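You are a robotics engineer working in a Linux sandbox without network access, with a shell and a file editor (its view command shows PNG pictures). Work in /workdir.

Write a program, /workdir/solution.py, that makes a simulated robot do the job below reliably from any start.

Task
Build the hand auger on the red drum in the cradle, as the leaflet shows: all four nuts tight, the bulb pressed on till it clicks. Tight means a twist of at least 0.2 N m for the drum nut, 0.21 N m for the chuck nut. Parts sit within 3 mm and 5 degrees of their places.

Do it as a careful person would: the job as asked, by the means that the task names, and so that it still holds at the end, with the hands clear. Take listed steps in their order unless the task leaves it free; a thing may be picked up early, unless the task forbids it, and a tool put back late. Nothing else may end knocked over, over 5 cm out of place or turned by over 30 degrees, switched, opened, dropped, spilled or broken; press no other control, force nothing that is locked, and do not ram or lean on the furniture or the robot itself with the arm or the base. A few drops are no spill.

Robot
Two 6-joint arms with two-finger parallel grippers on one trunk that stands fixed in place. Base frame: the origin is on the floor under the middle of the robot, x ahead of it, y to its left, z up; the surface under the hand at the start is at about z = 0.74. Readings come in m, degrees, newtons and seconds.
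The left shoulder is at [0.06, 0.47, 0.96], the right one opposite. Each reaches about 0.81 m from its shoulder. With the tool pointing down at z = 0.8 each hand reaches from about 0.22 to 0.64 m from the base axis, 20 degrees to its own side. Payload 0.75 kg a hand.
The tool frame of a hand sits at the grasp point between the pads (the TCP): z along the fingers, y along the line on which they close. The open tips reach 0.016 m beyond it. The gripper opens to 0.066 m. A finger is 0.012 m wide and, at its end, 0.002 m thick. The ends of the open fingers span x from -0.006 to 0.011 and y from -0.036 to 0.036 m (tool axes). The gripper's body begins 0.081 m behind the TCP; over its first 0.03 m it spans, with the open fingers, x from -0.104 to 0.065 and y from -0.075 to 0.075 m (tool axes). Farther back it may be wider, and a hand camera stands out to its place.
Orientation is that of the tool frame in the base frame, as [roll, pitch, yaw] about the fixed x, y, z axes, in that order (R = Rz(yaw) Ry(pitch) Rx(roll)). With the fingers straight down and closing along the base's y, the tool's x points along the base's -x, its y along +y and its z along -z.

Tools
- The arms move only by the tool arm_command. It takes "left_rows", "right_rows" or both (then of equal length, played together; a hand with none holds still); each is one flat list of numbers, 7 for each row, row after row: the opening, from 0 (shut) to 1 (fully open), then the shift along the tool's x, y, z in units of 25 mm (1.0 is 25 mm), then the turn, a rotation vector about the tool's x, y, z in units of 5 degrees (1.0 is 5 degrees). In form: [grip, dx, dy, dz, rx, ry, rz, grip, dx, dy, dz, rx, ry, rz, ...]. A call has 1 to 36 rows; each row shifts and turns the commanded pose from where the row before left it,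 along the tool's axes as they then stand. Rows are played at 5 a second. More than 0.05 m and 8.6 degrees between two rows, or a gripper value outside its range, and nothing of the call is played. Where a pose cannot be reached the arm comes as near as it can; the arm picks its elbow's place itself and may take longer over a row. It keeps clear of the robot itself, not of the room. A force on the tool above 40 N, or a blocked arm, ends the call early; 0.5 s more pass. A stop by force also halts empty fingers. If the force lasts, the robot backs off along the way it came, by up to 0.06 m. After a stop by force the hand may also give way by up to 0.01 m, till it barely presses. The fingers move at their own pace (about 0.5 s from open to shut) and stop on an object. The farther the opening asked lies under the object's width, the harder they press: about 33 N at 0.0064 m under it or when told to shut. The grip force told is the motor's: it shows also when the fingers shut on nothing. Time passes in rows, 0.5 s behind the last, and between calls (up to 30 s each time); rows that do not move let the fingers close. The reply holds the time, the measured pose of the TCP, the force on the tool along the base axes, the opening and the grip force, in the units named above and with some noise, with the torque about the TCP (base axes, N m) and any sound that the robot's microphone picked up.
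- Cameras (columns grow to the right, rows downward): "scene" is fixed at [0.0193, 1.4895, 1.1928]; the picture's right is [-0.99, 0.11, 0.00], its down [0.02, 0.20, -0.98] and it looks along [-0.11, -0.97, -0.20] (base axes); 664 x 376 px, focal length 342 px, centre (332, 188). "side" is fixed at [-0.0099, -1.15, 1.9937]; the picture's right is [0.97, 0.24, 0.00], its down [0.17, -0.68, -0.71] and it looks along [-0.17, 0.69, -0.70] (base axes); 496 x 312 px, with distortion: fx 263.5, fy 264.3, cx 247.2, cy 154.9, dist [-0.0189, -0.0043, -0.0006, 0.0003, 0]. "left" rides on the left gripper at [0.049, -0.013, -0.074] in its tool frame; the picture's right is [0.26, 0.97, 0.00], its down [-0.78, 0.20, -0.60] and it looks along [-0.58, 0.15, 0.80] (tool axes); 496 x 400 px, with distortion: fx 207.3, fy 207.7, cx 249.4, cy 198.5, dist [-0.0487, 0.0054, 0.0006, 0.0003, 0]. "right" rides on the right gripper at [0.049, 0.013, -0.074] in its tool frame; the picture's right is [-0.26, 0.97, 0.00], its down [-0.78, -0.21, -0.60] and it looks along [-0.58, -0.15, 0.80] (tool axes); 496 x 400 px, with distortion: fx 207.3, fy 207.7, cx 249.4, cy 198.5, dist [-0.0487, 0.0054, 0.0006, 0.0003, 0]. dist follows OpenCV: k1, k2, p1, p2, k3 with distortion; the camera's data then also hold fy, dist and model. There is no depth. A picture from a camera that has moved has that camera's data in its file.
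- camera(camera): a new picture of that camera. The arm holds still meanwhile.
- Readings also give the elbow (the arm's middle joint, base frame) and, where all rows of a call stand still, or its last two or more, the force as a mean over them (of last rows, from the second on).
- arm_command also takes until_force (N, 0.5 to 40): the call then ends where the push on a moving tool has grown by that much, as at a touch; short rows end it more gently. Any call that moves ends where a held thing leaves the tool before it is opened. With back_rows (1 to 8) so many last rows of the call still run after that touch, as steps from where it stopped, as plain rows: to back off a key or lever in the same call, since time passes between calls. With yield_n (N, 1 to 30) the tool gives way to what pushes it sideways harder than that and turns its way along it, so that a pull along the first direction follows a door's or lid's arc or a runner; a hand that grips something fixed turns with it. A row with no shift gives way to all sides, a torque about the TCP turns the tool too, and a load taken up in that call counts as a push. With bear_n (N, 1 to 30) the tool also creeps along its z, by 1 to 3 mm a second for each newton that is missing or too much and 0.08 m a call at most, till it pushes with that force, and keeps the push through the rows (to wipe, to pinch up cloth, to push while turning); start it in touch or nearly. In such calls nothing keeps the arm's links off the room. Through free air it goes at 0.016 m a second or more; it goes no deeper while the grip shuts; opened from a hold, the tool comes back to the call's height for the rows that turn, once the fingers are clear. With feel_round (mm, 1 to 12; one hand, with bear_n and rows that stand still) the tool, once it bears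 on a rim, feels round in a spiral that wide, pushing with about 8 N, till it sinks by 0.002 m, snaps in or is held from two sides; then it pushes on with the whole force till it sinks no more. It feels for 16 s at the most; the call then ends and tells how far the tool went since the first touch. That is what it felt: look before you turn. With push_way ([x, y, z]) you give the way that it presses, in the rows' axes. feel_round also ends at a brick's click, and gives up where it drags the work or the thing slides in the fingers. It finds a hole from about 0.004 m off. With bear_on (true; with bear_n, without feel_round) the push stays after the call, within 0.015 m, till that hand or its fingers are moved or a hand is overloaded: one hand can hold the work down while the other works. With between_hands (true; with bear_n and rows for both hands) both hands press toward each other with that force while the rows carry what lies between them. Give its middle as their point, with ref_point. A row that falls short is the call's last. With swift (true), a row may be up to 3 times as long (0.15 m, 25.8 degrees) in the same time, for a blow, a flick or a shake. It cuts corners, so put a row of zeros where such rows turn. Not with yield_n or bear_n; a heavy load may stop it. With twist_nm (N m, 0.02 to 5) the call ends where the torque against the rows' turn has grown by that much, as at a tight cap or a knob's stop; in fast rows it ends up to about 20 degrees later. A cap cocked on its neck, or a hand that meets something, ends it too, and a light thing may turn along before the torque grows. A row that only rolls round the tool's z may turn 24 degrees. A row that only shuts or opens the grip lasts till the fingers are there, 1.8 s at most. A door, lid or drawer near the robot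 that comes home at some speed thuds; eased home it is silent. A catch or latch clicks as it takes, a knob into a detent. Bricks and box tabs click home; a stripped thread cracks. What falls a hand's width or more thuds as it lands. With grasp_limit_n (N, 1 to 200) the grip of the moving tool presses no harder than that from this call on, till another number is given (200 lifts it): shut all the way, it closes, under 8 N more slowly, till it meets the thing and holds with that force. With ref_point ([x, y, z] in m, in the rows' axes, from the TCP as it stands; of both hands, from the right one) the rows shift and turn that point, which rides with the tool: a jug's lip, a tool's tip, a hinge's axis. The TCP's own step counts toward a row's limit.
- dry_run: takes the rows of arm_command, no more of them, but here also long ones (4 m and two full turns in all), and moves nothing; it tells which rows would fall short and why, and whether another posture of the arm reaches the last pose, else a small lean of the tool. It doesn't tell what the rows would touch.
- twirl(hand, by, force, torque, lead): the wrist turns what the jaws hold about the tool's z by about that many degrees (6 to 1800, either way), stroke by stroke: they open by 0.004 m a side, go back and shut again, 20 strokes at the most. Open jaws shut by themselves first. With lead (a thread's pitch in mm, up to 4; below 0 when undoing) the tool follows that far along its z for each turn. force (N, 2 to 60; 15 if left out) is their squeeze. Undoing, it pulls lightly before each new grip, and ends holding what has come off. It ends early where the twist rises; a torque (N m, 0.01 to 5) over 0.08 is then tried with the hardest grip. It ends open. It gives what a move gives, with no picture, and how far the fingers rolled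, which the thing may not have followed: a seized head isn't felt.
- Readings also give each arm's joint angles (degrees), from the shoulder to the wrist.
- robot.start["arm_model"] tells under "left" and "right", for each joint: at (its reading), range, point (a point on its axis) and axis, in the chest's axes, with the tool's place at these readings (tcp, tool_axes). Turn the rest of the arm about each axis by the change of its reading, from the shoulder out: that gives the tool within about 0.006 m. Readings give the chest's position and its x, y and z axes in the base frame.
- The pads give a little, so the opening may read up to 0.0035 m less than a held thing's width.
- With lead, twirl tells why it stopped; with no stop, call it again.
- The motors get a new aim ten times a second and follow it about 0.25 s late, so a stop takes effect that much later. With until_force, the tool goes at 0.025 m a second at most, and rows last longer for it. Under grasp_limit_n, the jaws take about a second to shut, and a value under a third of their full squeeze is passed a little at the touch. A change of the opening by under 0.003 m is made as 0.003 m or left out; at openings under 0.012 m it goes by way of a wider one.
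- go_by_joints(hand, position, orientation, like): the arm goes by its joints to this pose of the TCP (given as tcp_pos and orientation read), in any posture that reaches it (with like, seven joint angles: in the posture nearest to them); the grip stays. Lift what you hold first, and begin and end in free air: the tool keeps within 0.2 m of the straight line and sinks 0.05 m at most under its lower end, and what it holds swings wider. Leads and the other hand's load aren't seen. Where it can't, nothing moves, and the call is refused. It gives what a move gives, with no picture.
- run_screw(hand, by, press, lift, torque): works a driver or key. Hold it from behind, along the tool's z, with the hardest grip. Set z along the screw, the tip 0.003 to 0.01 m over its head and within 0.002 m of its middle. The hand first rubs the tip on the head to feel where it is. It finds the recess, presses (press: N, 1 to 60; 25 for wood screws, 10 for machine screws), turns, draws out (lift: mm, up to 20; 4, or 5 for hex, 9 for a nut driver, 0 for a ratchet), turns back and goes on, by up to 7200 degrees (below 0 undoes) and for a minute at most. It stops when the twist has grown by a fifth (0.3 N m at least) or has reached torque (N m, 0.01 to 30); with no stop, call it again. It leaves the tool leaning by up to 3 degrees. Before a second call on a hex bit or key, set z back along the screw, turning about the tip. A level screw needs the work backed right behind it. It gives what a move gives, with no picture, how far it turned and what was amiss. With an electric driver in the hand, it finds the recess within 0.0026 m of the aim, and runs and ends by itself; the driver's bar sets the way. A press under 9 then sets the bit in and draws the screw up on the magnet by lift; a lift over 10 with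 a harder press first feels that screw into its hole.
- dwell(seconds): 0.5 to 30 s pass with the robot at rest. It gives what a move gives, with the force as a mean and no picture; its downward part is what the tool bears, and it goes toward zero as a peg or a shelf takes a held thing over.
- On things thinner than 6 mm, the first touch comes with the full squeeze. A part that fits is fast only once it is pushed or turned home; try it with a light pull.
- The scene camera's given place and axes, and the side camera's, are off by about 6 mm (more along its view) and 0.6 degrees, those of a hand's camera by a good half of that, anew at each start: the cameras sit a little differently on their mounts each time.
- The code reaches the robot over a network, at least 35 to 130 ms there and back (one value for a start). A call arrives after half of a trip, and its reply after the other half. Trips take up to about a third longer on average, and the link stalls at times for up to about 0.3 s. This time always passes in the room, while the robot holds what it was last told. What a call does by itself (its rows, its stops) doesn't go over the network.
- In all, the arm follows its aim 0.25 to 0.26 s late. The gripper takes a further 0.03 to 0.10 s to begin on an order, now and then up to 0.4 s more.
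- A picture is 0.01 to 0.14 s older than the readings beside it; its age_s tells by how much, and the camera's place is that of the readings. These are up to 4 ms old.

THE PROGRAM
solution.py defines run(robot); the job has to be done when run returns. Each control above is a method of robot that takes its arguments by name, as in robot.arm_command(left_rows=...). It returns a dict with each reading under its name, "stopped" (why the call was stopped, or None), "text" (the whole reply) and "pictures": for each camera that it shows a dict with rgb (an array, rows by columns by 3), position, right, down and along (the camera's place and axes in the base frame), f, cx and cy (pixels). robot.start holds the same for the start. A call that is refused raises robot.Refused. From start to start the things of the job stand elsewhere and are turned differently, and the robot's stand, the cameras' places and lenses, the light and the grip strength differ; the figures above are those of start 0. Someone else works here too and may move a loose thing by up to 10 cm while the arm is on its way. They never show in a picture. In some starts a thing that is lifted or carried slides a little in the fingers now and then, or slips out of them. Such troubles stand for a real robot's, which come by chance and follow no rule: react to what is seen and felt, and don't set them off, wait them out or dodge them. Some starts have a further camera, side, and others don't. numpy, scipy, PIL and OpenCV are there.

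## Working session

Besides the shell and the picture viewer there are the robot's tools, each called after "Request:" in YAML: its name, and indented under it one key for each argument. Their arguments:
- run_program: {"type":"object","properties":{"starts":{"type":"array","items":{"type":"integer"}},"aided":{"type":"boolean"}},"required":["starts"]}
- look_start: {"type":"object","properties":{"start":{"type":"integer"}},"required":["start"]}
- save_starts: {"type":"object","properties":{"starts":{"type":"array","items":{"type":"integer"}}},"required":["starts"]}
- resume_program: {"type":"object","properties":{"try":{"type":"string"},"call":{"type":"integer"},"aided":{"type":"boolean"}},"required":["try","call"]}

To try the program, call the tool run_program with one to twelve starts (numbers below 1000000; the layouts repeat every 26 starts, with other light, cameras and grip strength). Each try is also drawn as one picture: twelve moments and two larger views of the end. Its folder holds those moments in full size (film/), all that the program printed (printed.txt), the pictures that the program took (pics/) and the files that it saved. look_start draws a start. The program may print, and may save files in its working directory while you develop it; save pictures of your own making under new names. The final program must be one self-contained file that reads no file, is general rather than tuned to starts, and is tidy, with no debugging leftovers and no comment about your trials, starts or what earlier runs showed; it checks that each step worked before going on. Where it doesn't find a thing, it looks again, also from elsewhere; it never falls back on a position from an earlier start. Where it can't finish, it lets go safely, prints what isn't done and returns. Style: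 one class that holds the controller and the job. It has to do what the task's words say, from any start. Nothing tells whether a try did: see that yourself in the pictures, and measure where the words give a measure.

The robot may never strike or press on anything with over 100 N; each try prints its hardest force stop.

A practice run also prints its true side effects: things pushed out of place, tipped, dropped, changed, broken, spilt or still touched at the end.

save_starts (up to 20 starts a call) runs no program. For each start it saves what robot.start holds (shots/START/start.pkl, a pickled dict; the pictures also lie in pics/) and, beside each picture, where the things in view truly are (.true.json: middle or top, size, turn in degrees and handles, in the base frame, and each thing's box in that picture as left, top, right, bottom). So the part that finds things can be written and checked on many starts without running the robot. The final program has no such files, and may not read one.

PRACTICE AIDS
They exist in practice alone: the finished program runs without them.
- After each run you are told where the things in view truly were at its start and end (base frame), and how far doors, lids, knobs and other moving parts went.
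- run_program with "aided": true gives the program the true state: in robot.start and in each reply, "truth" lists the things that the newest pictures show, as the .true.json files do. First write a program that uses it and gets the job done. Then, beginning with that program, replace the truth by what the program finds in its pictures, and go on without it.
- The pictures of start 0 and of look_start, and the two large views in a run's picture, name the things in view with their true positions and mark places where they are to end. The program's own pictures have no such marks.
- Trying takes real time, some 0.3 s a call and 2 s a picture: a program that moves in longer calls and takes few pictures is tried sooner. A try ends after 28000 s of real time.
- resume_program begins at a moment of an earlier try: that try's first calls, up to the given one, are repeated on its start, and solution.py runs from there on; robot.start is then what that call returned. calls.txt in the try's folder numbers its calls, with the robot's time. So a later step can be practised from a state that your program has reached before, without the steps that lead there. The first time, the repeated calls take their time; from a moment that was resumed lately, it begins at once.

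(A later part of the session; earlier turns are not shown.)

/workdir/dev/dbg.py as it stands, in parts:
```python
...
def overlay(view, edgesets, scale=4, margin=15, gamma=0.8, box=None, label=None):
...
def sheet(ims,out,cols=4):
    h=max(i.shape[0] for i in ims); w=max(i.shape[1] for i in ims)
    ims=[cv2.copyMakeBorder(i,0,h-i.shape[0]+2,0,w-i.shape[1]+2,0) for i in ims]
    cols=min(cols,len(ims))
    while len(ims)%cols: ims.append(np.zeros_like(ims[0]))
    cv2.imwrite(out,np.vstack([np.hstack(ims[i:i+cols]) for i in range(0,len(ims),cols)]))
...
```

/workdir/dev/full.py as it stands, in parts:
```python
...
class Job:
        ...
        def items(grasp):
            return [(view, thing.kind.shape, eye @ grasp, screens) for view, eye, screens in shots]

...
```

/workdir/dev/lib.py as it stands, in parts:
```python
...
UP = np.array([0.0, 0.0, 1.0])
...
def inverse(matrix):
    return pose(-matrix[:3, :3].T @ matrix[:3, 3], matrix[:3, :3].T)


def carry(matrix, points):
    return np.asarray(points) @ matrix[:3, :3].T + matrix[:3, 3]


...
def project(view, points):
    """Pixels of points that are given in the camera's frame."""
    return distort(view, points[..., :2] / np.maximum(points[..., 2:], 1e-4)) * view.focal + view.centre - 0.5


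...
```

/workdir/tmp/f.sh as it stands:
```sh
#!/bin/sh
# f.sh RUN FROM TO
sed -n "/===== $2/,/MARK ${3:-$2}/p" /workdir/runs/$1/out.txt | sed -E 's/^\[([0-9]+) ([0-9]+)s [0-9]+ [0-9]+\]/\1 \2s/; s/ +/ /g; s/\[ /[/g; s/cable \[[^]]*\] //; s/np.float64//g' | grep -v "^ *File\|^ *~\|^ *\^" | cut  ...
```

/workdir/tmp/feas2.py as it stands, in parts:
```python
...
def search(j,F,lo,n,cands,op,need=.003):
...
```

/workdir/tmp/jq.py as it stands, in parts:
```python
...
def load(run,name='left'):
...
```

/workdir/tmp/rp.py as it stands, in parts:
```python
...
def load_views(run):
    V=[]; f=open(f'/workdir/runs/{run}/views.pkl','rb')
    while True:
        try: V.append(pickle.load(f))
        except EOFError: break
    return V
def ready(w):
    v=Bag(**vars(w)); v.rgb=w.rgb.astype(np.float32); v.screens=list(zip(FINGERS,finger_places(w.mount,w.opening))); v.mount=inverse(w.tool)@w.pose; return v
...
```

```bash
cd /workdir; cat > tmp/gs2.py <<'E'
import re,glob,collections,numpy as np
S=collections.defaultdict(list)
for f in sorted(glob.glob('runs/05[45]_*/out.txt')):
    st=None;k=0
    for l in open(f):
        m=re.search(r'===== (\d+)(\w+)',l)
        if m: st=m.group(2)+(m.group(1) if 'slide' in m.group(2) else '');k=0
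        m=re.search(r'inspect .*\[([-\d. ]+)\] seat ([\d.]+)(.*)',l)
        if m:
            z=re.search(r'\(\[[-\d.]+, [-\d.]+, ([\d.]+)\]',m.group(3))
            S[st].append((float(m.group(1).split()[-1]),float(m.group(2)),z and float(z.group(1)),f[5:-8],l.split(']')[0][1:].split()[0],k)); k+=1
for k,v in S.items():
    print(k,len(v),np.percentile([x[0] for x in v],[0,2,5,10,50]).round(2)); print('    ',[x for x in sorted(v,key=lambda x:x[0]) if x[3]!='055_start135'][:8])
print([x for x in S['fasten_nut'] if x[3]=='055_start135'])
print([x[:3]+x[5:] for x in S['screw_chuck']])
E
python3 tmp/gs2.py; python3 tmp/nuts.py $(cd runs; ls -d 055_*) | cut -c1-170
```

```text
seat_cover 23 [0.66 0.66 0.66 0.67 0.76]
     [(0.66, 1.5, 0.866, '055_start132', '190', 0), (0.66, 1.6, 0.866, '055_start138', '200', 0), (0.68, 1.5, 0.866, '054_start109', '199', 0), (0.71, 1.4, 0.866, '054_start111', '202', 0), (0.71, 1.1, 0.866, '055_start150', '197', 0), (0.72, 1.4, 0.866, '055_start133', '245', 0), (0.73, 1.2, 0.866, '054_start116', '184', 0), (0.74, 1.1, 0.866, '054_start107', '182', 0)]
start_nut 141 [0.   0.   0.   0.   0.85]
     [(0.0, 9.8, 0.82, '054_start104', '251', 1), (0.0, 9.8, 0.82, '054_start105', '250', 1), (0.0, 9.8, 0.747, '054_start106', '259', 1), (0.0, 9.8, 0.82, '054_start107', '218', 1), (0.0, 9.8, 0.82, '054_start108', '269', 1), (0.0, 9.8, 0.82, '054_start109', '233', 1), (0.0, 9.8, 0.82, '054_start109', '291', 1), (0.0, 9.8, 0.82, '054_start110', '266', 1)]
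fasten_nut 333 [0.   0.   0.15 0.2  0.79]
     [(0.55, 4.5, 0.814, '055_start151', '474', 3), (0.58, 4.7, 0.814, '055_start150', '538', 3), (0.59, 4.5, 0.814, '055_start150', '510', 1), (0.59, 4.5, 0.814, '055_start151', '484', 4), (0.62, 4.9, 0.814, '055_start140', '440', 0), (0.62, 4.4, 0.814, '055_start150', '525', 2), (0.63, 4.4, 0.814, '055_start151', '454', 1), (0.64, 3.6, 0.814, '054_start109', '406', 0)]
slide_on11 21 [0.76 0.77 0.79 0.85 0.94]
     [(0.76, 56.4, 0.862, '055_start140', '597', 0), (0.79, 54.9, 0.862, '055_start150', '653', 0), (0.85, 55.2, 0.862, '055_start154', '676', 0), (0.9, 55.1, 0.862, '055_start133', '705', 0), (0.9, 55.6, 0.862, '055_start151', '725', 0), (0.91, 55.6, 0.862, '055_start153', '587', 0), (0.92, 54.8, 0.862, '054_start107', '631', 0), (0.92, 55.4, 0.862, '054_start109', '606', 0)]
slide_on12 20 [0.51 0.58 0.69 0.73 0.8 ]
     [(0.51, 63.4, 0.889, '054_start115', '650', 0), (0.7, 63.6, 0.889, '055_start146', '849', 0), (0.73, 63.5, 0.889, '055_start132', '665', 0), (0.74, 63.5, 0.889, '054_start116', '693', 0), (0.74, 64.1, 0.889, '055_start154', '714', 0), (0.75, 63.3, 0.889, '055_start144', '645', 0), (0.76, 63.3, 0.889, '054_start119', '676', 0), (0.79, 63.8, 0.889, '055_start138', '687', 0)]
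swing_handle 48 [0.56 0.72 0.73 0.75 0.83]
     [(0.56, 63.3, 0.889, '054_start109', '942', 0), (0.73, 63.4, 0.889, '054_start107', '677', 0), (0.73, 64.3, 0.889, '055_start146', '1165', 0), (0.74, 63.3, 0.889, '054_start116', '695', 0), (0.74, 63.5, 0.889, '054_start116', '1019', 0), (0.75, 63.5, 0.889, '054_start115', '952', 0), (0.76, 64.4, 0.889, '055_start146', '851', 0), (0.79, 63.4, 0.889, '054_start107', '986', 0)]
slide_on14 19 [0.66 0.69 0.72 0.75 0.9 ]
     [(0.66, 124.8, 0.937, '054_start116', '744', 0), (0.73, 126.3, 0.937, '054_start111', '759', 0), (0.75, 126.4, 0.937, '054_start104', '752', 0), (0.77, 126.0, 0.937, '055_start150', '732', 0), (0.79, 125.8, 0.937, '055_start132', '703', 0), (0.8, 125.7, 0.937, '054_start109', '700', 0), (0.83, 126.5, 0.937, '055_start140', '742', 0), (0.84, 126.7, 0.937, '055_start151', '804', 0)]
slide_on15 19 [0.71 0.72 0.74 0.76 0.87]
     [(0.71, 117.3, 0.938, '055_start150', '770', 0), (0.74, 116.6, 0.938, '055_start132', '742', 0), (0.76, 116.1, 0.938, '054_start104', '787', 0), (0.78, 117.2, 0.938, '055_start140', '778', 0), (0.79, 118.0, 0.938, '055_start133', '842', 0), (0.82, 117.1, 0.938, '055_start146', '922', 0), (0.83, 115.8, 0.938, '054_start109', '737', 0), (0.83, 117.0, 0.938, '055_start154', '791', 0)]
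screw_chuck 38 [0.54 0.71 0.79 0.8  0.88]
     [(0.54, 110.3, 0.937, '055_start154', '857', 1), (0.77, 111.9, 0.932, '055_start140', '933', 1), (0.79, 117.4, 0.938, '055_start133', '845', 0), (0.79, 116.8, 0.938, '055_start151', '846', 0), (0.8, 110.8, 0.932, '054_start104', '968', 1), (0.8, 116.9, 0.938, '055_start154', '794', 0), (0.81, 112.3, 0.932, '055_start133', '1012', 1), (0.81, 116.7, 0.938, '055_start150', '773', 0)]
press_bulb 38 [0.53 0.55 0.65 0.68 0.8 ]
     [(0.53, 168.5, 0.995, '055_start151', '1088', 1), (0.56, 167.7, 0.995, '055_start133', '1062', 1), (0.67, 168.1, 0.995, '055_start146', '1154', 1), (0.67, 167.5, 0.995, '055_start150', '1013', 1), (0.69, 168.6, 0.995, '054_start111', '993', 1), (0.71, 166.3, 0.995, '054_start109', '927', 0), (0.73, 168.6, 0.995, '055_start132', '962', 0), (0.73, 168.1, 0.995, '055_start153', '941', 1)]
[(0.59, 3.2, 0.814, '055_start135', '401', 0), (0.65, 3.1, 0.814, '055_start135', '416', 1), (0.66, 2.8, 0.814, '055_start135', '426', 2), (0.21, 4.0, 0.747, '055_start135', '447', 0), (0.16, 4.0, 0.747, '055_start135', '455', 1), (0.19, 3.8, 0.747, '055_start135', '464', 2), (0.18, 4.1, 0.747, '055_start135', '473', 3), (0.22, 3.9, 0.747, '055_start135', '482', 4), (0.0, 4.3, 0.747, '055_start135', '485', 5), (0.0, 4.3, 0.747, '055_start135', '491', 6), (0.2, 4.0, 0.747, '055_start135', '536', 7), (0.17, 3.7, 0.747, '055_start135', '545', 8), (0.19, 3.8, 0.747, '055_start135', '552', 9), (0.21, 3.9, 0.747, '055_start135', '559', 10), (0.2, 3.9, 0.747, '055_start135', '568', 11), (0.0, 4.3, 0.747, '055_start135', '571', 12), (0.2, 4.0, 0.747, '055_start135', '616', 13), (0.17, 4.0, 0.747, '055_start135', '624', 14), (0.2, 3.7, 0.747, '055_start135', '633', 15), (0.21, 3.6, 0.747, '055_start135', '642', 16), (0.17, 3.7, 0.747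, '055_start135', '651', 17), (0.0, 4.3, 0.747, '055_start135', '654', 18), (0.0, 4.3, 0.747, '055_start135', '661', 19), (0.0, 4.3, 0.747, '055_start135', '667', 20), (0.22, 4.1, 0.747, '055_start135', '714', 21), (0.14, 4.0, 0.747, '055_start135', '722', 22), (0.21, 3.7, 0.747, '055_start135', '730', 23), (0.22, 3.6, 0.747, '055_start135', '739', 24), (0.18, 3.8, 0.747, '055_start135', '748', 25), (0.01, 4.3, 0.747, '055_start135', '751', 26), (0.0, 4.3, 0.747, '055_start135', '758', 27), (0.2, 3.9, 0.747, '055_start135', '802', 28), (0.21, 3.5, 0.747, '055_start135', '810', 29), (0.21, 3.4, 0.747, '055_start135', '817', 30), (0.18, 3.8, 0.747, '055_start135', '825', 31), (0.22, 3.7, 0.747, '055_start135', '832', 32), (0.0, 4.3, 0.747, '055_start135', '835', 33), (0.2, 3.8, 0.747, '055_start135', '880', 34), (0.18, 3.8, 0.747, '055_start135', '887', 35), (0.23, 3.9, 0.747, '055_start135', '894', 36), (0.18, 3.6, 0.747, '055_start135', '902', 37), (0.21, 3.9, 0.747, '055_start135', '911', 38), (0.0, 4.3, 0.747, '055_start135', '914', 39), (0.01, 4.3, 0.747, '055_start135', '920', 40), (0.0, 4.3, 0.747, '055_start135', '926', 41), (0.27, 4.0, 0.747, '055_start135', '973', 42), (0.19, 3.8, 0.747, '055_start135', '981', 43), (0.29, 4.0, 0.747, '055_start135', '988', 44), (0.17, 3.5, 0.747, '055_start135', '997', 45), (0.21, 3.9, 0.747, '055_start135', '1006', 46), (0.0, 4.3, 0.747, '055_start135', '1009', 47), (0.2, 3.8, 0.747, '055_start135', '1054', 48), (0.17, 3.9, 0.747, '055_start135', '1062', 49), (0.21, 3.8, 0.747, '055_start135', '1069', 50), (0.16, 3.7, 0.747, '055_start135', '1078', 51), (0.2, 3.7, 0.747, '055_start135', '1086', 52), (0.0, 4.3, 0.747, '055_start135', '1089', 53), (0.0, 4.3, 0.747, '055_start135', '1096', 54), (0.2, 3.7, 0.747, '055_start135', '1140',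 55), (0.17, 3.5, 0.747, '055_start135', '1148', 56), (0.2, 3.4, 0.747, '055_start135', '1157', 57), (0.2, 3.6, 0.747, '055_start135', '1165', 58), (0.2, 4.0, 0.747, '055_start135', '1172', 59), (0.0, 4.3, 0.747, '055_start135', '1175', 60)]
[(0.9, 116.0, 0.938, 0), (0.8, 110.8, 0.932, 1), (0.95, 117.7, 0.938, 0), (0.9, 110.5, 0.932, 1), (0.89, 116.5, 0.938, 0), (0.85, 111.3, 0.932, 1), (0.93, 116.7, 0.938, 0), (0.87, 111.0, 0.932, 1), (0.92, 116.4, 0.938, 0), (0.96, 109.5, 0.932, 1), (0.88, 116.9, 0.938, 0), (0.87, 111.0, 0.933, 1), (0.91, 116.2, 0.938, 0), (0.91, 110.6, 0.932, 1), (0.93, 117.4, 0.938, 0), (0.93, 110.4, 0.932, 1), (0.9, 116.6, 0.938, 0), (0.88, 109.2, 0.932, 1), (0.93, 116.2, 0.938, 0), (0.87, 110.6, 0.932, 1), (0.84, 116.7, 0.938, 0), (0.84, 110.0, 0.932, 1), (0.79, 117.4, 0.938, 0), (0.81, 112.3, 0.932, 1), (0.94, 116.2, 0.938, 0), (0.77, 111.9, 0.932, 1), (0.92, 116.6, 0.938, 0), (0.97, 111.2, 0.932, 1), (0.88, 117.2, 0.938, 0), (0.86, 110.9, 0.932, 1), (0.81, 116.7, 0.938, 0), (0.82, 111.8, 0.933, 1), (0.79, 116.8, 0.938, 0), (0.88, 110.5, 0.932, 1), (0.89, 116.7, 0.938, 0), (0.92, 111.3, 0.932, 1), (0.8, 116.9, 0.938, 0), (0.54, 110.3, 0.937, 1)]
055 132 0 G34 deep  left 16 [ -4. -25.] lean -29 z 814 D -82 -108 n 4 med 0.32 max 0.51 open 23.7 23.9 23.7 23.9
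055 132 1 G34 deep  left 25 [-54. -81.] lean 0 z 814 D -7 -34 n 4 med 0.29 max 0.36 open 23.4 23.4 23.4 23.4
055 132 2 G34 deep  right 25 [68. 41.] lean 0 z 814 D -10 -38 n 4 med 0.30 max 0.41 open 23.1 23.4 23.4 23.4
055 133 0 G28 deep  right 16 [19. 4.] lean 29 z 814 D -6 -28 n 6 med 0.21 max 0.54 open 24.8 24.1 24.1 26.9 24.1 0.0
055 133 1 G28 deep  left 25 [-38. -65.] lean 0 z 814 D -7 -29 n 4 med 0.22 max 0.28 open 23.4 23.4 23.4 23.4
055 133 2 G28 deep  right 25 [65. 38.] lean 0 z 814 D -11 -29 n 4 med 0.21 max 0.33 open 23.4 23.4 23.4 23.4
055 135 0 G33 deep  left 0 [33. 6.] lean 0 z 814 D 1 -30 n 3 med 0.30 max 0.47 open 23.7 23.7 23.7
055 135 1 G33 deep  left 25 [-65. -92.] lean 0 z 820 D 0 0 n 36 med 0.00 max 0.00 open 32.6 32.6 32.6 32.6 33.0 33.0 33.0 33.0 33.0 33.0 33.0 33.0 33.0 33.0 33.0 33.0 33.
055 138 0 G27 deep  left 0 [ 14. -10.] lean -21 z 814 D -7 -19 n 4 med 0.20 max 0.32 open 24.4 24.6 24.6 24.6
055 138 1 G27 deep  left 25 [-57. -84.] lean 0 z 814 D -6 -29 n 4 med 0.21 max 0.34 open 23.8 23.8 23.8 23.8
055 138 2 G27 deep  right 25 [71. 44.] lean 0 z 814 D -13 -28 n 4 med 0.21 max 0.34 open 23.5 23.5 23.5 23.3
055 140 0 G34 deep  right 0 [ 13. -14.] lean 21 z 814 D -7 -30 n 3 med 0.44 max 0.57 open 24.4 25.2 24.4
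055 140 1 G34 deep  left 25 [-41. -68.] lean 0 z 814 D -8 -34 n 4 med 0.30 max 0.46 open 23.4 23.4 23.4 23.4
055 140 2 G34 deep  right 25 [87. 60.] lean 0 z 814 D 0 -35 n 4 med 0.26 max 0.36 open 23.4 23.4 23.4 23.4
055 144 0 G34 deep  left 16 [ -9. -36.] lean -29 z 814 D -4 -15 n 3 med 0.23 max 0.39 open 22.0 17.8 23.8
055 144 1 G34 deep  left 25 [-50. -77.] lean 0 z 814 D -10 -33 n 4 med 0.29 max 0.44 open 23.8 23.4 23.4 23.4
055 144 2 G34 deep  left 0 [ -87. -114.] lean 0 z 814 D -9 -31 n 3 med 0.38 max 0.38 open 23.4 23.8 23.4
055 146 0 G34 push  left 45 [-46. -64.] lean -21 z 814 D -9 -43 n 6 med 0.34 max 0.69 open 24.9 24.8 24.7 24.5 24.5 24.5
055 146 1 G34 deep  left 25 [-39. -66.] lean 0 z 814 D -9 -33 n 4 med 0.27 max 0.46 open 23.6 23.5 23.6 23.5
055 146 2 G34 deep  right 25 [65. 38.] lean 0 z 814 D -10 -39 n 4 med 0.32 max 0.41 open 23.6 23.5 23.5 23.5
055 150 0 G28 deep  right 16 [22. 4.] lean 29 z 814 D -21 -32 n 7 med 0.19 max 0.40 open 24.1 23.8 23.9 23.9 23.9 26.6 23.9
055 150 1 G28 deep  left 25 [-41. -68.] lean 0 z 814 D -10 -31 n 4 med 0.20 max 0.30 open 23.6 23.6 23.4 23.4
055 150 2 G28 deep  right 25 [77. 50.] lean 0 z 814 D -24 -41 n 4 med 0.20 max 0.33 open 23.6 23.6 23.6 23.8
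055 151 0 G28 push  left 45 [-47. -62.] lean -21 z 814 D -8 -24 n 7 med 0.37 max 0.52 open 24.6 24.6 24.4 24.6 24.6 24.6 24.4
055 151 1 G28 deep  left 25 [-37. -64.] lean 0 z 814 D -11 -27 n 7 med 0.15 max 0.29 open 23.5 23.5 23.5 23.3 23.3 23.5 23.5
055 151 2 G28 deep  right 25 [68. 41.] lean 0 z 814 D -12 -27 n 4 med 0.22 max 0.31 open 23.3 23.5 23.5 23.3
055 153 0 G34 deep  left 16 [ -7. -34.] lean -29 z 814 D -10 -36 n 4 med 0.30 max 0.44 open 23.8 23.8 24.1 23.8
055 153 1 G34 deep  left 25 [-58. -85.] lean 0 z 814 D -13 -32 n 4 med 0.23 max 0.34 open 23.5 23.5 23.5 23.5
055 153 2 G34 deep  right 25 [68. 41.] lean 0 z 814 D -11 -34 n 4 med 0.32 max 0.39 open 23.5 23.8 23.5 23.8
055 154 0 G34 deep  right 16 [22. 4.] lean 29 z 814 D -27 -32 n 8 med 0.34 max 0.61 open 24.1 27.9 26.9 23.5 23.5 26.5 26.5 26.5
055 154 1 G34 deep  left 25 [-38. -65.] lean 0 z 814 D -8 -31 n 4 med 0.34 max 0.39 open 23.5 23.5 23.5 23.5
055 154 2 G34 deep  right 25 [79. 52.] lean 0 z 814 D -9 -32 n 4 med 0.28 max 0.41 open 23.5 23.5 23.5 23.5
```

```bash
cd /workdir; cat > tmp/nuts2.py <<'E'
import pickle, numpy as np, sys, re
for run in sys.argv[1:]:
    L=pickle.load(open(f'/workdir/runs/{run}/log.pkl','rb')); out=open(f'/workdir/runs/{run}/out.txt').read()
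    c0=None; G=max(max(e['r'].get('left_grip_force',0),e['r'].get('right_grip_force',0)) for e in L); seq=[]
    for e in L:
        T=e['r'].get('truth')
        if e['name']!='camera' or not T: continue
        for t in T:
            if t['name']=='auger drum' and c0 is None: c0=np.array(t['centre'][:2])-[.012,0]
        for t in T:
            if t['name']=='drum nut' and .805<t['centre'][2]<.823 and c0 is not None:
                d=np.array(t['centre'][:2])-c0
                if int(round(np.degrees(np.arctan2(d[1],d[0]))/120))%3==0: seq.append((e['n'],e['tag'][:2],round(t['centre'][2]*1000),t['yaw']))
    m=re.search(r'===== 08fasten(.*?)(MARK|Stopped)', out, re.S)
    if not m or not seq: continue
    s=m.group(1); P=re.findall(r'plan pinch (\S+)(.*)', s)[:2]; w=int(float(P[1][0])+1.5<float(P[0][0]))
    print(run,'G%.0f'%G,'push' if w else 'deep',re.sub(r' +',' ',P[w][1]),'first',[(z,round((y-seq[0][3]+180)%360-180)) for n,t,z,y in seq if t=='05'])
    d=lambda y:round((y-seq[0][3]+180)%360-180)
    for n,a,b in re.findall(r'\[(\d+) [^\]]*\] +wrench \[([^\]]*)\] idle \[[^\]]*\] (\S+)', s):
        n=int(n); bef=[y for k,t,z,y in seq if k<n][-1]; aft=[y for k,t,z,y in seq if k>n]
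        print('    D',d(bef),'->',d(aft[0]) if aft else '?','tw',re.sub(r' +',' ',a),'open %.1f'%(1000*float(b)))
E
python3 tmp/nuts2.py $(cd runs; ls -d 055_*| grep -v "134\|135") | cut -c1-150
```

```text
055_start132 G34 deep  left 16 [ -4. -25.] lean -29 first [(820, 0), (820, 0)]
    D -83 -> -96 tw 0.31 0.28 0.35 0.51 open 23.7
    D -96 -> -98 tw 0.38 open 23.9
    D -98 -> -107 tw 0.11 0.26 0.25 0.34 0.35 open 23.7
    D -107 -> -108 tw 0.07 0.29 0.35 0.38 open 23.9
055_start133 G28 deep  right 16 [19. 4.] lean 29 first [(820, 0), (820, 0)]
    D -5 -> -7 tw 0.26 0.54 open 24.8
    D -7 -> -21 tw 0.02 0.18 0.15 0.26 open 24.1
    D -21 -> -18 tw 0. open 24.1
    D -18 -> -20 tw 0.34 0.48 open 26.9
    D -20 -> -27 tw 0.26 0.24 0.21 0.28 open 24.1
    D -27 -> -28 tw -0.06 0.  open 0.0
055_start138 G27 deep  left 0 [ 14. -10.] lean -21 first [(820, 0), (820, 0), (820, 0)]
    D -7 -> -11 tw 0.18 0.2 0.11 0.15 0.3  open 24.4
    D -11 -> -13 tw -0.18 -0.1 -0.04 0.07 0.2  open 24.6
    D -13 -> -16 tw 0.27 0.29 0.22 0.12 0.22 open 24.6
    D -16 -> -18 tw 0.15 0.32 0.25 0.15 0.22 open 24.6
055_start140 G34 deep  right 0 [ 13. -14.] lean 21 first [(820, 0), (820, 0)]
    D -8 -> -29 tw 0.18 0.16 0.27 0.22 0.34 0.21 open 24.4
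    D -29 -> -30 tw 0.25 0.57 open 25.2
    D -30 -> -30 tw 0.44 open 24.4
055_start144 G34 deep  left 16 [ -9. -36.] lean -29 first [(820, 0), (820, 0)]
    D -6 -> -8 tw 0.26 0.3 0.  open 22.0
    D -8 -> -11 tw 0.31 0.18 0.  open 17.8
    D -11 -> -15 tw 0.1 0.28 0.39 open 23.8
055_start146 G34 push  left 45 [-46. -64.] lean -21 first [(820, 0), (820, 0)]
    D -9 -> -14 tw 0.36 0.42 open 24.9
    D -14 -> -17 tw 0.32 0.38 open 24.8
    D -17 -> -24 tw 0.31 0.29 0.53 open 24.7
    D -24 -> -33 tw 0.3 0.1 0.52 open 24.5
    D -33 -> -35 tw 0.34 0.55 open 24.5
    D -35 -> -40 tw 0.35 0.33 0.69 open 24.5
055_start150 G28 deep  right 16 [22. 4.] lean 29 first [(820, 0), (820, 0), (814, -20)]
    D -19 -> -24 tw 0.17 0.19 0.27 0.13 open 24.1
    D -24 -> -28 tw 0.18 0.25 0.19 0.17 open 23.8
    D -28 -> -30 tw 0.26 0.2 0.22 0.16 open 23.9
    D -30 -> -31 tw 0. open 23.9
    D -31 -> -31 tw 0. open 23.9
    D -31 -> -32 tw 0.33 0.29 0.4  open 26.6
    D -32 -> -31 tw 0.17 0.36 0.19 0.15 open 23.9
055_start151 G28 push  left 45 [-47. -62.] lean -21 first [(820, 0), (820, 0)]
    D -8 -> -12 tw 0.2 0.2 0.47 open 24.6
    D -12 -> -17 tw 0.31 0.32 0.39 open 24.6
    D -17 -> -18 tw 0.52 open 24.4
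    D -18 -> -20 tw 0.21 0.37 open 24.6
    D -20 -> -20 tw 0.42 open 24.6
    D -20 -> -21 tw 0.45 open 24.6
    D -21 -> -23 tw 0.34 0.32 0.5  open 24.4
055_start153 G34 deep  left 16 [ -7. -34.] lean -29 first [(820, 0), (820, 0)]
    D -8 -> -28 tw 0.07 0.18 0.33 0.35 0.36 0.38 open 23.8
    D -28 -> -29 tw 0. open 23.8
    D -29 -> -35 tw -0. 0.3 0.44 open 24.1
    D -35 -> -36 tw 0.37 open 23.8
055_start154 G34 deep  right 16 [22. 4.] lean 29 first [(820, 0), (820, 0), (814, -26)]
    D -25 -> -29 tw 0.33 0.38 open 24.1
    D -29 -> -30 tw 0.51 open 27.9
    D -30 -> -31 tw 0.43 open 26.9
    D -31 -> -33 tw 0.44 open 23.5
    D -33 -> -30 tw 0. open 23.5
    D -30 -> -31 tw 0.26 0.61 open 26.5
    D -31 -> -32 tw 0. open 26.5
    D -32 -> -32 tw 0. open 26.5
```

```bash
cd /workdir; cat dev/hand.py
```

```text
# ---------------------------------------------------------------- the gripper

FINGERS = [[hull([(x, side * y, z) for x, y, z in [(-3.1, 0, 16), (6.65, 0, 16), (-3.1, 1.9, 16), (6.65, 1.9, 16),
                                                    (-27, 6.6, -50), (22, 6.6, -50), (-27, 31, -50), (20, 31, -50)]]),
            hull([(x, side * y, z) for x, z in [(12, -24), (27, -33), (32, -42), (30, -51), (24, -75), (-22, -75), (-27, -50)]
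                  for y in (1.6 - z / 10, 34)])] for side in (1, -1)]
FINGER_EDGES = [[wire([(-3.75, side * 0.13, 14.2), (-19, side * 4.4, -28)], [(-0.7, 0, 16), (4.2, 0, 16)],
                      [(7.2, side * 3.2, 13.1), (11.7, side * 13.1, -9.2)])] for side in (1, -1)]


def box_points(x, y, z, spacing):
    """Points (m) on the faces of a box whose spans are given in mm."""
    lines = [np.linspace(low, high, int(np.ceil(abs(high - low) / spacing)) + 1) for low, high in (x, y, z)]
    points = np.stack(np.meshgrid(*lines), -1).reshape(-1, 3)
    return points[((points == points.min(0)) | (points == points.max(0))).any(1)] * MM


def finger_points():
    depths = [-75, -50, -33, -20, 16]
    bounds = [(-22, -27, -21, -16.1, -3.1), (24, 32, 27, 13.9, 6.7), (9, 6.6, 4.9, 3.6, 0), (34, 34, 25, 17.9, 1.9)]
    slices = []
    for z in (16, 12, 8, 3, -2, -8, -14, -20, -27, -34, -42, -50, -62, -75):
        x0, x1, y0, y1 = (np.interp(z, depths, bound) for bound in bounds)
        slices.append(box_points((x0, x1), (y0, y1), (z, z), 6 if z > -25 else 11))
    return np.vstack(slices)


FINGER_POINTS = finger_points()
BODY_POINTS = {side: np.vstack([box_points(*spans, 12) for spans in [
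    ((-15, 33), (-75, 75), (-105, -75)), ((-40, 25), (-25, 25), (-225, -105)),
    ((-110, -40), (-21, 21), (-140, -85)), ((42, 66), (-24 * side, 0), (-92, -69))]]) for side in (1, -1)}
FOREARM_RADIUS = 0.042
HAND_BALLS = np.array([(0, 0, 0, 35), (0, 0, -45, 60), (0, 0, -90, 80), (-80, 0, -110, 45), (0, 0, -150, 50), (0, 0, -210, 50)]) * MM
PAD, NIP, TIP = np.array([[1, 0, 7], [3, 0, 12.5], [6.65, 0, 16]]) * MM
FLANK = np.array([0.4, 11.6, -6]) * MM


def hand_points(side, opening):
    finger = FINGER_POINTS + [0, opening / 2, 0]
    return np.vstack([finger, finger * [1, -1, 1], BODY_POINTS[side]])


def finger_places(mount, opening):
    """The poses of the two fingers in the hand camera's frame."""
    return [inverse(mount) @ pose([0, side * opening / 2, 0]) for side in (1, -1)]


def fit_mount(views, mount):
    """The hand camera's true pose on the tool, from pictures of the fingers at several openings, the widest first."""
    def moved(x):
        return nudged(mount, np.r_[x[:3] * MM, x[3:]])

    def layout(x):
        return [(view, shape, place, ()) for view in views
                for shape, place in zip(FINGER_EDGES, finger_places(moved(x), view.opening))]

    wide, narrow = (cv2.GaussianBlur(view.rgb, (0, 0), 1) + 1 for view in views[:2])
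    gain = np.median((narrow / wide).reshape(-1, 3), axis=0)
    change = np.minimum(4 * np.linalg.norm(narrow / gain - wide, axis=2), 100).astype(np.float32)
    tip, seen = np.array([0.002, 0, 0.016]), []
    for view, shape, place, _ in layout(np.zeros(6))[2:4]:
        shift = best_shift(Bag(rgb=cv2.merge([change] * 3)), contour(view, shape, place), 16)[0]
        seen.append(project(view, carry(place, tip)) + shift)
    spread = np.array([3, 3, 3, 0.2, 0.2, 0.2])
    rough = least_squares(lambda x: np.r_[(np.array([project(view, carry(place, tip)) for view, _, place, _ in layout(x)[2:4]])
                                           - seen).ravel(), x / spread], np.zeros(6)).x
    found = fit(layout, 2 * spread, (3, 2, 1.5, 1.2), rough)
    return moved(found.x), found.score


def hand_at(place, point, azimuth, tilt):
    """The tool's pose that has a point of the tool at a place."""
    rotation = attitude(azimuth, tilt)
    return pose(place - rotation @ point, rotation)


def nip_of(tilt):
    """The point of a leaning tool that is level with its tips and upright under the middle of what they pinch."""
    return TIP + (5.1 - 0.135 * tilt) * MM * turn('y', tilt) @ [-1, 0, 0]


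def pinch_at(top, azimuth, tilt, lean):
    """The tool's pose that has its tips at the top of a drum nut's rim; leant sideways, it pinches the rim across its corners."""
    middle, sink = 4.7 * MM, 12.2 * MM * abs(np.tan(np.radians(lean)))
    return pose(top - UP * middle, turn('z', azimuth) @ turn('x', lean)) @ hand_at(UP * (middle - sink), nip_of(tilt), 0, tilt)


def flank_span(lean):
    """How far a leaning finger's flank reaches to either side."""
    return sorted(np.sign(lean) * min(0.67 / np.cos(np.radians(lean)), 1) * np.array([-0.011, 0.015]))


def flank_at(place, facing, lean, side):
    """The tool's pose that has a finger's outer flank upright at a place, seen from an azimuth, and leant along it."""
    normal, along = unit(np.array([0, side, 0.441])), unit(np.array([0, -0.441 * side, 1]))
    inward, down = -polar(1, facing), turn('z', facing) @ turn('x', -lean) @ -UP
    rotation = np.c_[inward, down, np.cross(inward, down)] @ np.c_[normal, along, np.cross(normal, along)].T
    return pose(place - rotation @ (FLANK * [1, side, 1]), rotation)
```

```bash
cd /workdir; sh tmp/f.sh 055_start138 08 08 200; sh tmp/f.sh 055_start144 08 08 200;  sh tmp/f.sh 055_start151 08 08 200; cat tmp/bv.py; cat dev/dbg.py
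```

```text
409 1220s ===== 08fasten_nut nut
409 1220s plan pinch 2.86 left 0 [14. -10.] lean -21
409 1220s plan pinch 2.89 left 16 [-10. -37.] lean -21
417 1234s inspect [1. 0.2 0.2] [-0.2 0.1 0. ] [0.93 0. 0.72] seat 5.0 ([0.558, 0.101, 0.814], -57.0, 0)
429 1252s wrench [0.18 0.2 0.11 0.15 0.3 ] idle [-0.1 -0.1] 0.0244
432 1256s inspect [1. -0.2 0.4] [-0. 0. 0.1] [0.94 0. 0.73] seat 4.9 ([0.558, 0.1, 0.814], -61.0, 0)
444 1274s wrench [-0.18 -0.1 -0.04 0.07 0.2 ] idle [-0.1 -0.1] 0.0246
447 1278s inspect [0.8 -0.1 0.4] [-0.3 0.1 0.7] [0.93 0. 0.73] seat 5.0 ([0.558, 0.101, 0.814], -63.0, 0)
460 1297s wrench [0.27 0.29 0.22 0.12 0.22] idle [-0.1 -0.1] 0.0246
463 1301s inspect [0.6 0.2 0.3] [-0.1 0.1 0.3] [0.95 0. 0.74] seat 5.1 ([0.557, 0.101, 0.814], -66.0, 0)
476 1320s wrench [0.15 0.32 0.25 0.15 0.22] idle [-0.1 -0.1] 0.0246
478 1323s MARK 08
421 1269s ===== 08fasten_nut nut
421 1269s plan pinch 2.96 left 16 [-9. -36.] lean -29
421 1269s plan pinch 2.66 left 16 [-9. -36.] lean -29
431 1288s inspect [2.3 -0.6 0.9] [0. -0. -2.2] [0.93 0. 0.88] seat 3.2 ([0.608, 0.197, 0.814], -73.0, 0)
 [440] stopped: stopped in row 1 (left hand): the held thing left the tool; the commanded pose is now the measured o
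441 1299s wrench [0.26 0.3 0. ] idle [-0.13 -0.05] 0.022
444 1303s inspect [2.5 -0.6 0.9] [0.1 -0.1 -2.3] [0.95 0. 0.89] seat 2.9 ([0.608, 0.197, 0.814], -75.0, 0)
454 1315s wrench [0.31 0.18 0. ] idle [-0.13 -0.05] 0.0178
457 1318s inspect [2.4 -0.6 0.8] [0.1 -0.1 -2.3] [0.91 0. 0.86] seat 2.9 ([0.608, 0.197, 0.814], -78.0, 0)
466 1329s wrench [0.1 0.28 0.39] idle [-0.13 -0.05] 0.0238
468 1332s MARK 08
435 1218s ===== 08fasten_nut nut
435 1218s plan pinch 9.02 left 39 [-41. -50.] lean -29
435 1218s plan pinch 6.6 left 45 [-47. -62.] lean -21
443 1234s inspect [2. 0.3 1.1] [-0.1 -0.5 0.1] [0.7 0. 0.76] seat 4.0 ([0.608, 0.05, 0.814], 0.0, 0)
451 1244s wrench [0.2 0.2 0.47] idle [-0.22 -0.15] 0.0246
454 1247s inspect [1.4 -0.1 1.5] [-0.2 -0.2 0.6] [0.81 0. 0.63] seat 4.4 ([0.608, 0.051, 0.814], -4.0, 0)
461 1255s wrench [0.31 0.32 0.39] idle [-0.22 -0.15] 0.0246
464 1259s inspect [1.2 -0. 1.4] [-0.3 -0.2 0.2] [0.82 0. 0.69] seat 4.3 ([0.608, 0.051, 0.814], -9.0, 0)
471 1267s wrench [0.52] idle [-0.22 -0.15] 0.0244
474 1270s inspect [1.2 -0.2 1.4] [-0.1 -0.2 0.3] [0.79 0. 0.55] seat 4.5 ([0.607, 0.05, 0.814], -10.0, 0)
481 1278s wrench [0.21 0.37] idle [-0.22 -0.15] 0.0246
484 1281s inspect [1.1 0. 1.3] [-0.1 -0.2 0.2] [0.69 0. 0.59] seat 4.5 ([0.607, 0.05, 0.814], -12.0, 0)
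490 1289s wrench [0.42] idle [-0.22 -0.15] 0.0246
493 1292s inspect [1.2 -0.1 1.3] [-0.1 -0.5 0.4] [0.69 0. 0.64] seat 4.3 ([0.607, 0.05, 0.814], -12.0, 0)
499 1300s wrench [0.45] idle [-0.22 -0.15] 0.0246
502 1303s inspect [1.4 -0.2 1.2] [-0.2 -0.5 -0.4] [0.68 0. 0.68] seat 4.0 ([0.608, 0.049, 0.814], -13.0, 0)
510 1312s wrench [0.34 0.32 0.5 ] idle [-0.22 -0.15] 0.0244
512 1315s MARK 08
exec(open('/workdir/tmp/rp.py').read())
V={v.n:v for v in load_views(sys.argv[1])}; sc=float(sys.argv[2])
ns=[n for n in V if int(sys.argv[3])<=n<=int(sys.argv[4])] if len(sys.argv)==5 else map(int,sys.argv[3:])
sheet([believed(V[n],sc) for n in ns],"/workdir/tmp/v.png",int(3/sc+.01))
import cv2,numpy as np,pickle,sys
sys.path.insert(0,'/workdir/dev')
np.set_printoptions(precision=3, suppress=True, linewidth=170)
def overlay(view, edgesets, scale=4, margin=15, gamma=0.8, box=None, label=None):
    pts=np.vstack([e.pixels for e in edgesets]) if edgesets else np.array([[0,0],[495,399.]])
    H,W=view.rgb.shape[:2]
    if len(pts)==0: pts=np.array([[0,0],[W-1,H-1.]])
    x0,y0=np.maximum(pts.min(0)-margin,0).astype(int); x1,y1=np.minimum(pts.max(0)+margin,[W,H]).astype(int)
    if box: x0,y0,x1,y1=box
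    im=(255*(view.rgb[y0:y1,x0:x1,::-1]/255)**gamma).astype(np.uint8)
    if scale>20: scale=scale/max(im.shape[:2])
    im=cv2.resize(im,None,fx=scale,fy=scale,interpolation=cv2.INTER_CUBIC)
    for e in edgesets:
        for p,o in zip(e.pixels,e.outer):
            q=((p-[x0,y0]+0.5)*scale-0.5)
            cv2.circle(im,tuple((q*16).round().astype(int)),16 if scale>2.5 else 8,(0,255,0) if o else (255,255,0),-1,cv2.LINE_AA,4)
    if W==496 and H==400: im=cv2.rotate(im,cv2.ROTATE_180)
    if label: cv2.putText(im,label,(3,12),0,0.45,(0,255,255),1)
    return im
def sheet(ims,out,cols=4):
    h=max(i.shape[0] for i in ims); w=max(i.shape[1] for i in ims)
    ims=[cv2.copyMakeBorder(i,0,h-i.shape[0]+2,0,w-i.shape[1]+2,0) for i in ims]
    cols=min(cols,len(ims))
    while len(ims)%cols: ims.append(np.zeros_like(ims[0]))
    cv2.imwrite(out,np.vstack([np.hstack(ims[i:i+cols]) for i in range(0,len(ims),cols)]))
def plot(series,w=380,h=280,title='',lines=True):
    im=np.full((h,w,3),255,np.uint8); P=np.vstack([np.c_[x,y] for x,y in series]); lo,hi=P.min(0),P.max(0); hi=np.maximum(hi,lo+1e-9)
    for k,(x,y) in enumerate(series):
        c=[(200,0,0),(0,0,220),(0,150,0),(0,140,200),(160,0,160),(0,0,0)][k%6]
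        p=np.c_[10+(np.array(x)-lo[0])/(hi[0]-lo[0])*(w-20),h-10-(np.array(y)-lo[1])/(hi[1]-lo[1])*(h-40)].astype(np.int32)
        if lines: cv2.polylines(im,[p],False,c,1,cv2.LINE_AA)
        for q in p: cv2.circle(im,tuple(map(int,q)),2,c,-1)
    cv2.putText(im,title+' x[%.2f,%.2f] y[%.2f,%.2f]'%(lo[0],hi[0],lo[1],hi[1]),(4,14),0,0.42,(0,0,0),1)
    return im
```

```bash
cd /workdir/tmp; cat > q8.py <<'E'
exec(open('/workdir/tmp/rp.py').read())
ims=[]
for run,ns in (('055_start138',(417,432,447,463)),('055_start144',(431,444,457)),('055_start151',(443,454,502)),('055_start153',None)):
    V={v.n:v for v in load_views(run)}
    if ns is None: ns=[n for n,v in V.items() if v.tag.startswith('08')][:2]
    for n in ns:
        w=V[n]; p=[p for k,p in w.things if k=='nut' and p[2,3]>.79]; p=max(p,key=lambda p:p[0,3])
        c=project(w,carry(inverse(w.pose)@p,UP*.012)); x,y=int(c[0]),int(c[1])
        ims.append(overlay(ready(w),[],4,box=(x-42,y-42,x+42,y+42),gamma=.6,label=f'{run[9:]} {n}'))
sheet(ims,'v.png',4)
E
python3 q8.py
```

```text
(no output)
```

View /workdir/tmp/v.png

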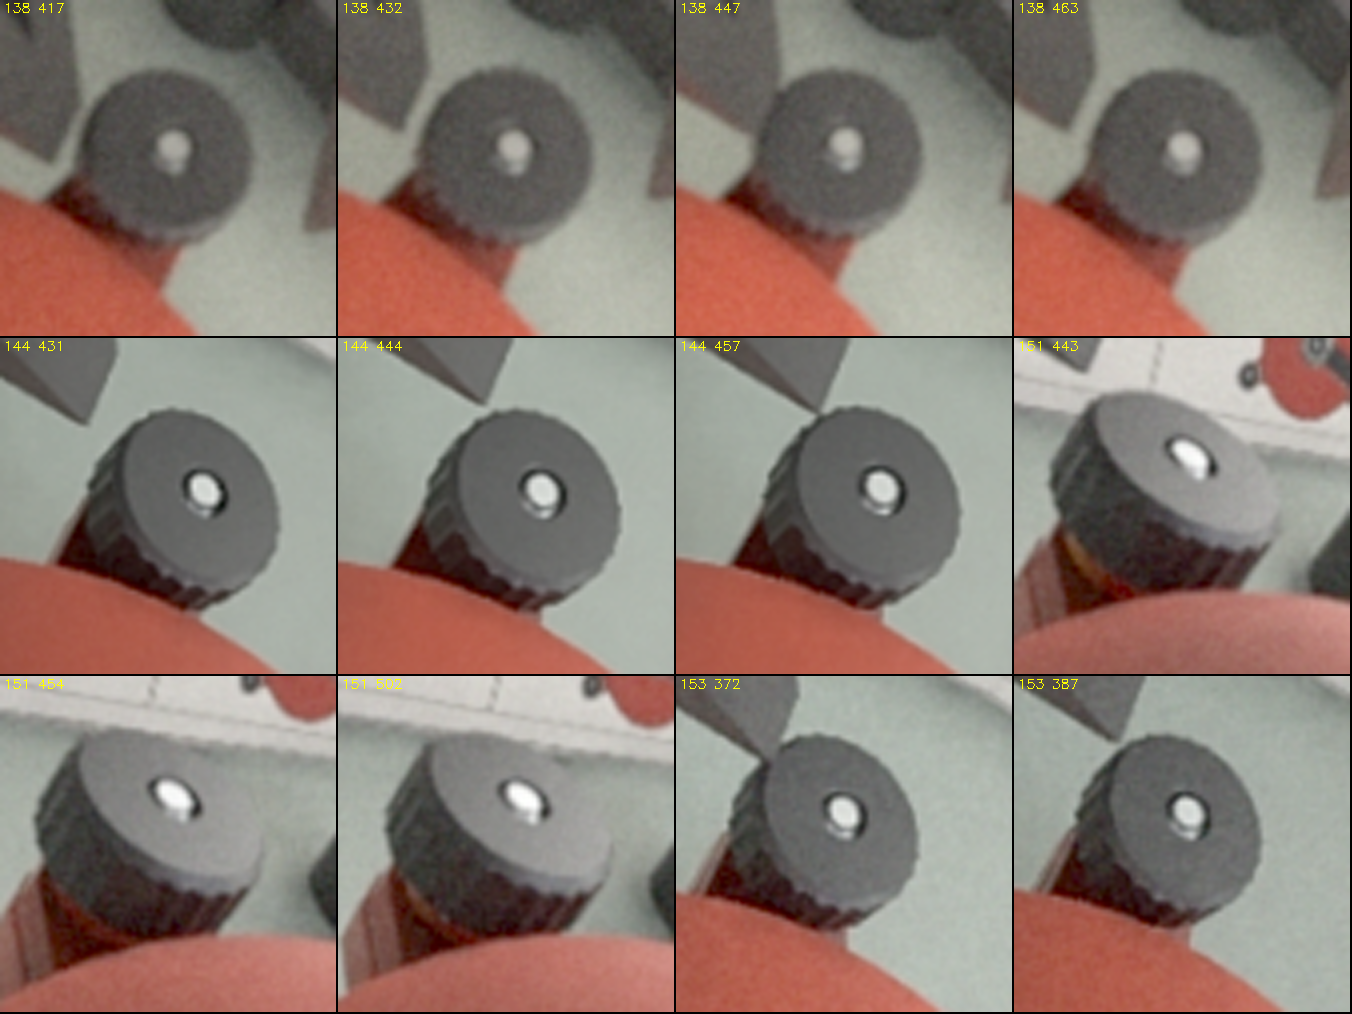

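```bash
cd /workdir; sh tmp/f.sh 055_start138 14 14 210 | head -24; sh tmp/f.sh 055_start140 14 14 210 | head -30; grep -n "locate" runs/055_start138/out.txt | cut -c1-400; sh tmp/f.sh 055_start134 04 04 210 | head -12; cat tmp/q5.py
```

```text
689 1669s ===== 14slide_on collet
694 1684s find collet moved [-1. -2. 2.] 0.6 e[0. -1. 5.] tilt90
694 1684s plan collet [439. -257. 746.] right cost 1.73 hold 0 tilt 45 az -120 direct
697 1698s confirm True [4.4 -1.5 -2.3] [0.51] e[4. -2. 3.] tilt90
699 1700s confirm True [-0.4 -0.1 -0.1] [0.42 0.4 ] e[4. -2. 3.] tilt90
706 1708s grasp 8.0 0.56 open 0.0143 26.2 lean [10.4 -5.8] up12 e[3. -2. 4.] tilt90
709 1724s grasp 4.4 0.57 open 0.0143 25.7 lean [-6.2 -5.9] up9 e[3. 2. -0.] tilt89
709 1724s bring az 45 q [54. 44. 42. -0. 48. 11.] turned 165
712 1730s grasp 0.1 0.49 open 0.0143 25.9 lean [0.1 0.1] e[3. 2. -0.] tilt98
714 1730s inspect [-0.2 0.6 -0. ] [-0.4 -0.3 -1.7] part [0.1 -0.1 -1. ] [0. -0. 0.] wit [-0.5 2.8 -2.1] [0.87 0.75 0.38 0.82 0.94 0.56]
720 1742s lower [0.2 -0.3 3.1] -> [2. 2.1 -8.6] foot z 176.5 F [-6.0, -7.2, 1.2]
720 1742s TROUBLE a way is out of reach ['slide_on', 'dock', 'line', 'follow']
720 1742s recover [None, 'collet']
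723 1747s recover a way is out of reach [None, 'collet']
Stopped: a way is out of reach. Not done: put the collet on; put the chuck nut on; tighten the chuck nut; press the bulb on; check how the pistol grip points
723 1747s recover [None, 'collet']
The hands are not clear yet: a way is out of reach.
723 1747s recover [None, 'collet']
The hands are not clear yet: a way is out of reach.
723 1747s end MB 484
637 1524s ===== 14slide_on collet
641 1535s find collet moved [-1. 2. 7.] 0.7 e[3. 4. 6.] tilt90
641 1535s plan collet [302. -378. 747.] right cost 1.81 hold 0 tilt 25 az -105 direct
644 1551s confirm True [-0.5 1.4 -1.2] [0.48] e[2. 6. 4.] tilt90
646 1553s confirm True [-1.4 -1.5 -3.6] [0.47 0.41] e[1. 4. 1.] tilt90
 [651] stopped: stopped in row 1 (right hand): the force on the tool passed its limit at 48 N (the readings are from
652 1560s TROUBLE the collet slipped out of the fingers ['slide_on', 'present', 'fetch', 'pick', 'lift', 'follow', 'drive', 'play']
652 1560s recover [None, None]
680 1596s locate 12 collet 0.68 e[4. 3. 0.] tilt90 | chuck 0.68 e[2. 4. 0.] | bulb 0.89 e[4. 3. 2.]
684 1626s find collet moved False 0.65 up91 e[6. 3. -0.] tilt90
684 1626s plan collet [313. -504. 748.] right cost 6.62 hold 0 tilt 9 az 96 ('via', array([340., 0., 748.]), array([-0.77, 0.64, 0. ]))
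687 1641s confirm True [-2.6 1.4 -0.2] [0.55] up90 e[4. 5. -0.] tilt90
689 1642s confirm True [-0.1 -1.5 3.7] [0.44 0.41] up91 e[4. 3. 3.] tilt90
693 1647s grasp 13.7 0.5 open 0.0135 32.8 lean [4.3 53.9] up71 e[3. 3. 7.] tilt90
695 1651s grasp 10.3 0.65 open 0.0135 32.9 lean [4.6 55.1] up75 e[3. 3. 4.] tilt90
698 1665s grasp 8.9 0.68 open 0.0135 33.0 lean [-44.3 36.2] up93 e[-2. 4. 2.] tilt88
700 1669s grasp 0.6 0.66 open 0.0135 33.3 lean [-43.9 36.9] up90 e[-2. 4. 2.] tilt104
700 1669s bring az -220 q [70. 46. 74. -33. 58. -46.] turned 0
704 1678s lower [-0.1 0.1 -0.2] -> [-1.3 -3.7 -8.8] foot z -53.5 F [-6.6, -14.4, 13.2]
712 1698s find collet moved [2. 16. 1.] 0.68 up91 e[-3. 3. 1.] tilt90
712 1698s plan collet [342. 16. 749.] left cost 1.83 hold 0 tilt -26 az -127 direct
714 1706s confirm True [-2.4 -0.4 -0.2] [0.61] up91 e[-5. 3. 1.] tilt90
716 1708s confirm True [2.4 -1.9 -3. ] [0.63 0.69] up90 e[-3. 1. -2.] tilt90
721 1713s grasp 0.7 0.92 open 0.0143 33.2 lean [-37.4 -43.4] up90 e[-3. 2. -2.] tilt90
724 1726s grasp 1.0 0.91 open 0.0143 32.7 lean [0. -0.] e[2. 5. 1.]
724 1726s bring az -19 q [-65. 45. 51. 59. 45. -76.] turned -20
727 1731s grasp 0.3 0.91 open 0.0143 32.9 lean [0.1 -0. ] e[2. 5. 1.]
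729 1731s inspect [2.5 -0.4 1.1] [0. 0.3 -1.4] part [0.2 -0. -0.4] [0. 0.1 -0. ] wit [2.6 0.5 -0.4] [0.6 0.5 0.92 0.89 0.3 0.87]
735 1739s lower [0.7 -0. 1.2] -> [1.3 0. 3.5] foot z 165.6 F [5.4, -12.0, 3.0]
736 1741s lower [0.7 -0. 1.2] -> [-0.2 0.4 -37.3] foot z 160.3 F [0.7, -3.5, 4.7]
3:[78 122s 509 71] locate 12 coil 0.59 e[ 8. -0. -5.] | cover 0.83 e[ 6. -4. -2.] | nut 0.93 e[ 7. -1. -1.] | nut 0.87 e[7. 0. 1.] | nut 0.79 e[ 6. -0.  2.] | ring 0.88 e[ 7. -2. -2.] | grip 0.68 e[ 6. -2.  1.] | collet 0.68 e[7. 0. 1.] tilt90 | chuck 0.58 e[ 6. -0.  1.] | bulb 0.55 e[ 6. -0.  2.]
4:[109 225s 957 149] locate 12 coil 0.62 e[ 6. -1. -5.] | cover 0.83 e[ 4. -3. -4.] | nut 0.84 e[ 5. -1.  0.] | nut 0.80 e[ 4. -2. -2.] | nut 0.72 e[ 5. -1.  2.] | ring 0.86 e[ 4. -2. -2.] | grip 0.72 e[ 4. -3.  1.] | collet 0.63 e[ 5. -0.  2.] tilt90 | chuck 0.62 e[ 4. -1.  3.] | bulb 0.56 e[ 4. -2.  2.]
185 443s ===== 04seat_cover cover
189 457s find cover moved [-1. 1. 2.] 0.9 e[3. -5. 3.]
189 457s plan cover [406. 304. 743.] left cost 0.62 hold 0 tilt 45 az -173 direct
192 478s confirm True [0.8 0.9 -0.8] [0.83] e[4. -4. 2.]
194 480s confirm True [0.1 -0.4 -0.4] [0.77 0.8 ] e[4. -5. 2.]
199 486s grasp 1.1 0.18 open 0.019 29.9 lean [-0.3 0.3] e[-0. -4. 33.] yaw 82 -4.0
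202 504s grasp 1.7 0.09 open 0.0192 30.3 lean [-0.9 0.8] e[34. 2. 71.] tilt30 yaw -120 153.0
202 504s bring az -15 q [-46. 22. 62. 25. 59. -38.] turned -120
205 515s grasp 2.8 0.15 open 0.019 29.5 lean [-1.8 0.5] e[36. 3. 70.] tilt30 yaw -120 153.0
207 515s inspect [1.3 -0.4 -0.3] [-0.1 0.2 -0.1] part [0.1 -0.1 -0.2] [0. -0.3 -0. ] wit [1.4 0.1 0.5] [0. 0. 0.14 0.79 0.55 0.21]
 [208] stopped: stopped in row 3 (left hand): the held thing left the tool; the commanded pose is now the measured o
208 538s TROUBLE the cover slipped out of the fingers ['seat_cover', 'dock', 'line', 'follow', 'drive', 'play']
from rp import *
import re
ims=[]
for run in sys.argv[1:]:
    j=replay(run,'17'); g=j.thing(GRIP); n=[k for k,v in j.V.items() if v.tag.startswith('18')][0]
    s0=g.seat.copy(); res=[]
    tr=[t for t in j.V[n].truth if t['name']=='pistol grip'][0]; dr=[t['yaw'] for t in j.V[n].truth if t['name']=='auger drum']
    so=sys.stdout; sys.stdout=open('/dev/null','w')
    for d in (0,-3,-6,3,6):
        j.add(g,s0@pose(rotation=turn('z',d))); j.queue=[n]; f=j.inspect(arm_of(j,n),part=g)
        res.append(f'{heading(g.seat[:3,0]):.1f}({f.scores[-1]:.2f})')
        if d in (0,-6) and len(ims)<4: ims+=show(f.items,420,f'{run} {d}')
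    sys.stdout=so
    c=np.array(tr['centre'][:2]); cov=[np.array(t['centre'][:2])-polar(.012,t['yaw']+90)[:2] for t in j.V[n].truth if t['name']=='drum cover']
    print(run,'truth',tr['yaw'],'by centre',cov and round(heading(np.r_[c-cov[0],0]),1),'drum',dr,'believed drum yaw',r2(heading(j.drum.place[:3,0])),'site',r2(f.x[5]),'prior',r2(heading(s0[:3,0])),*res)
sheet(ims,'v.png',4)
```

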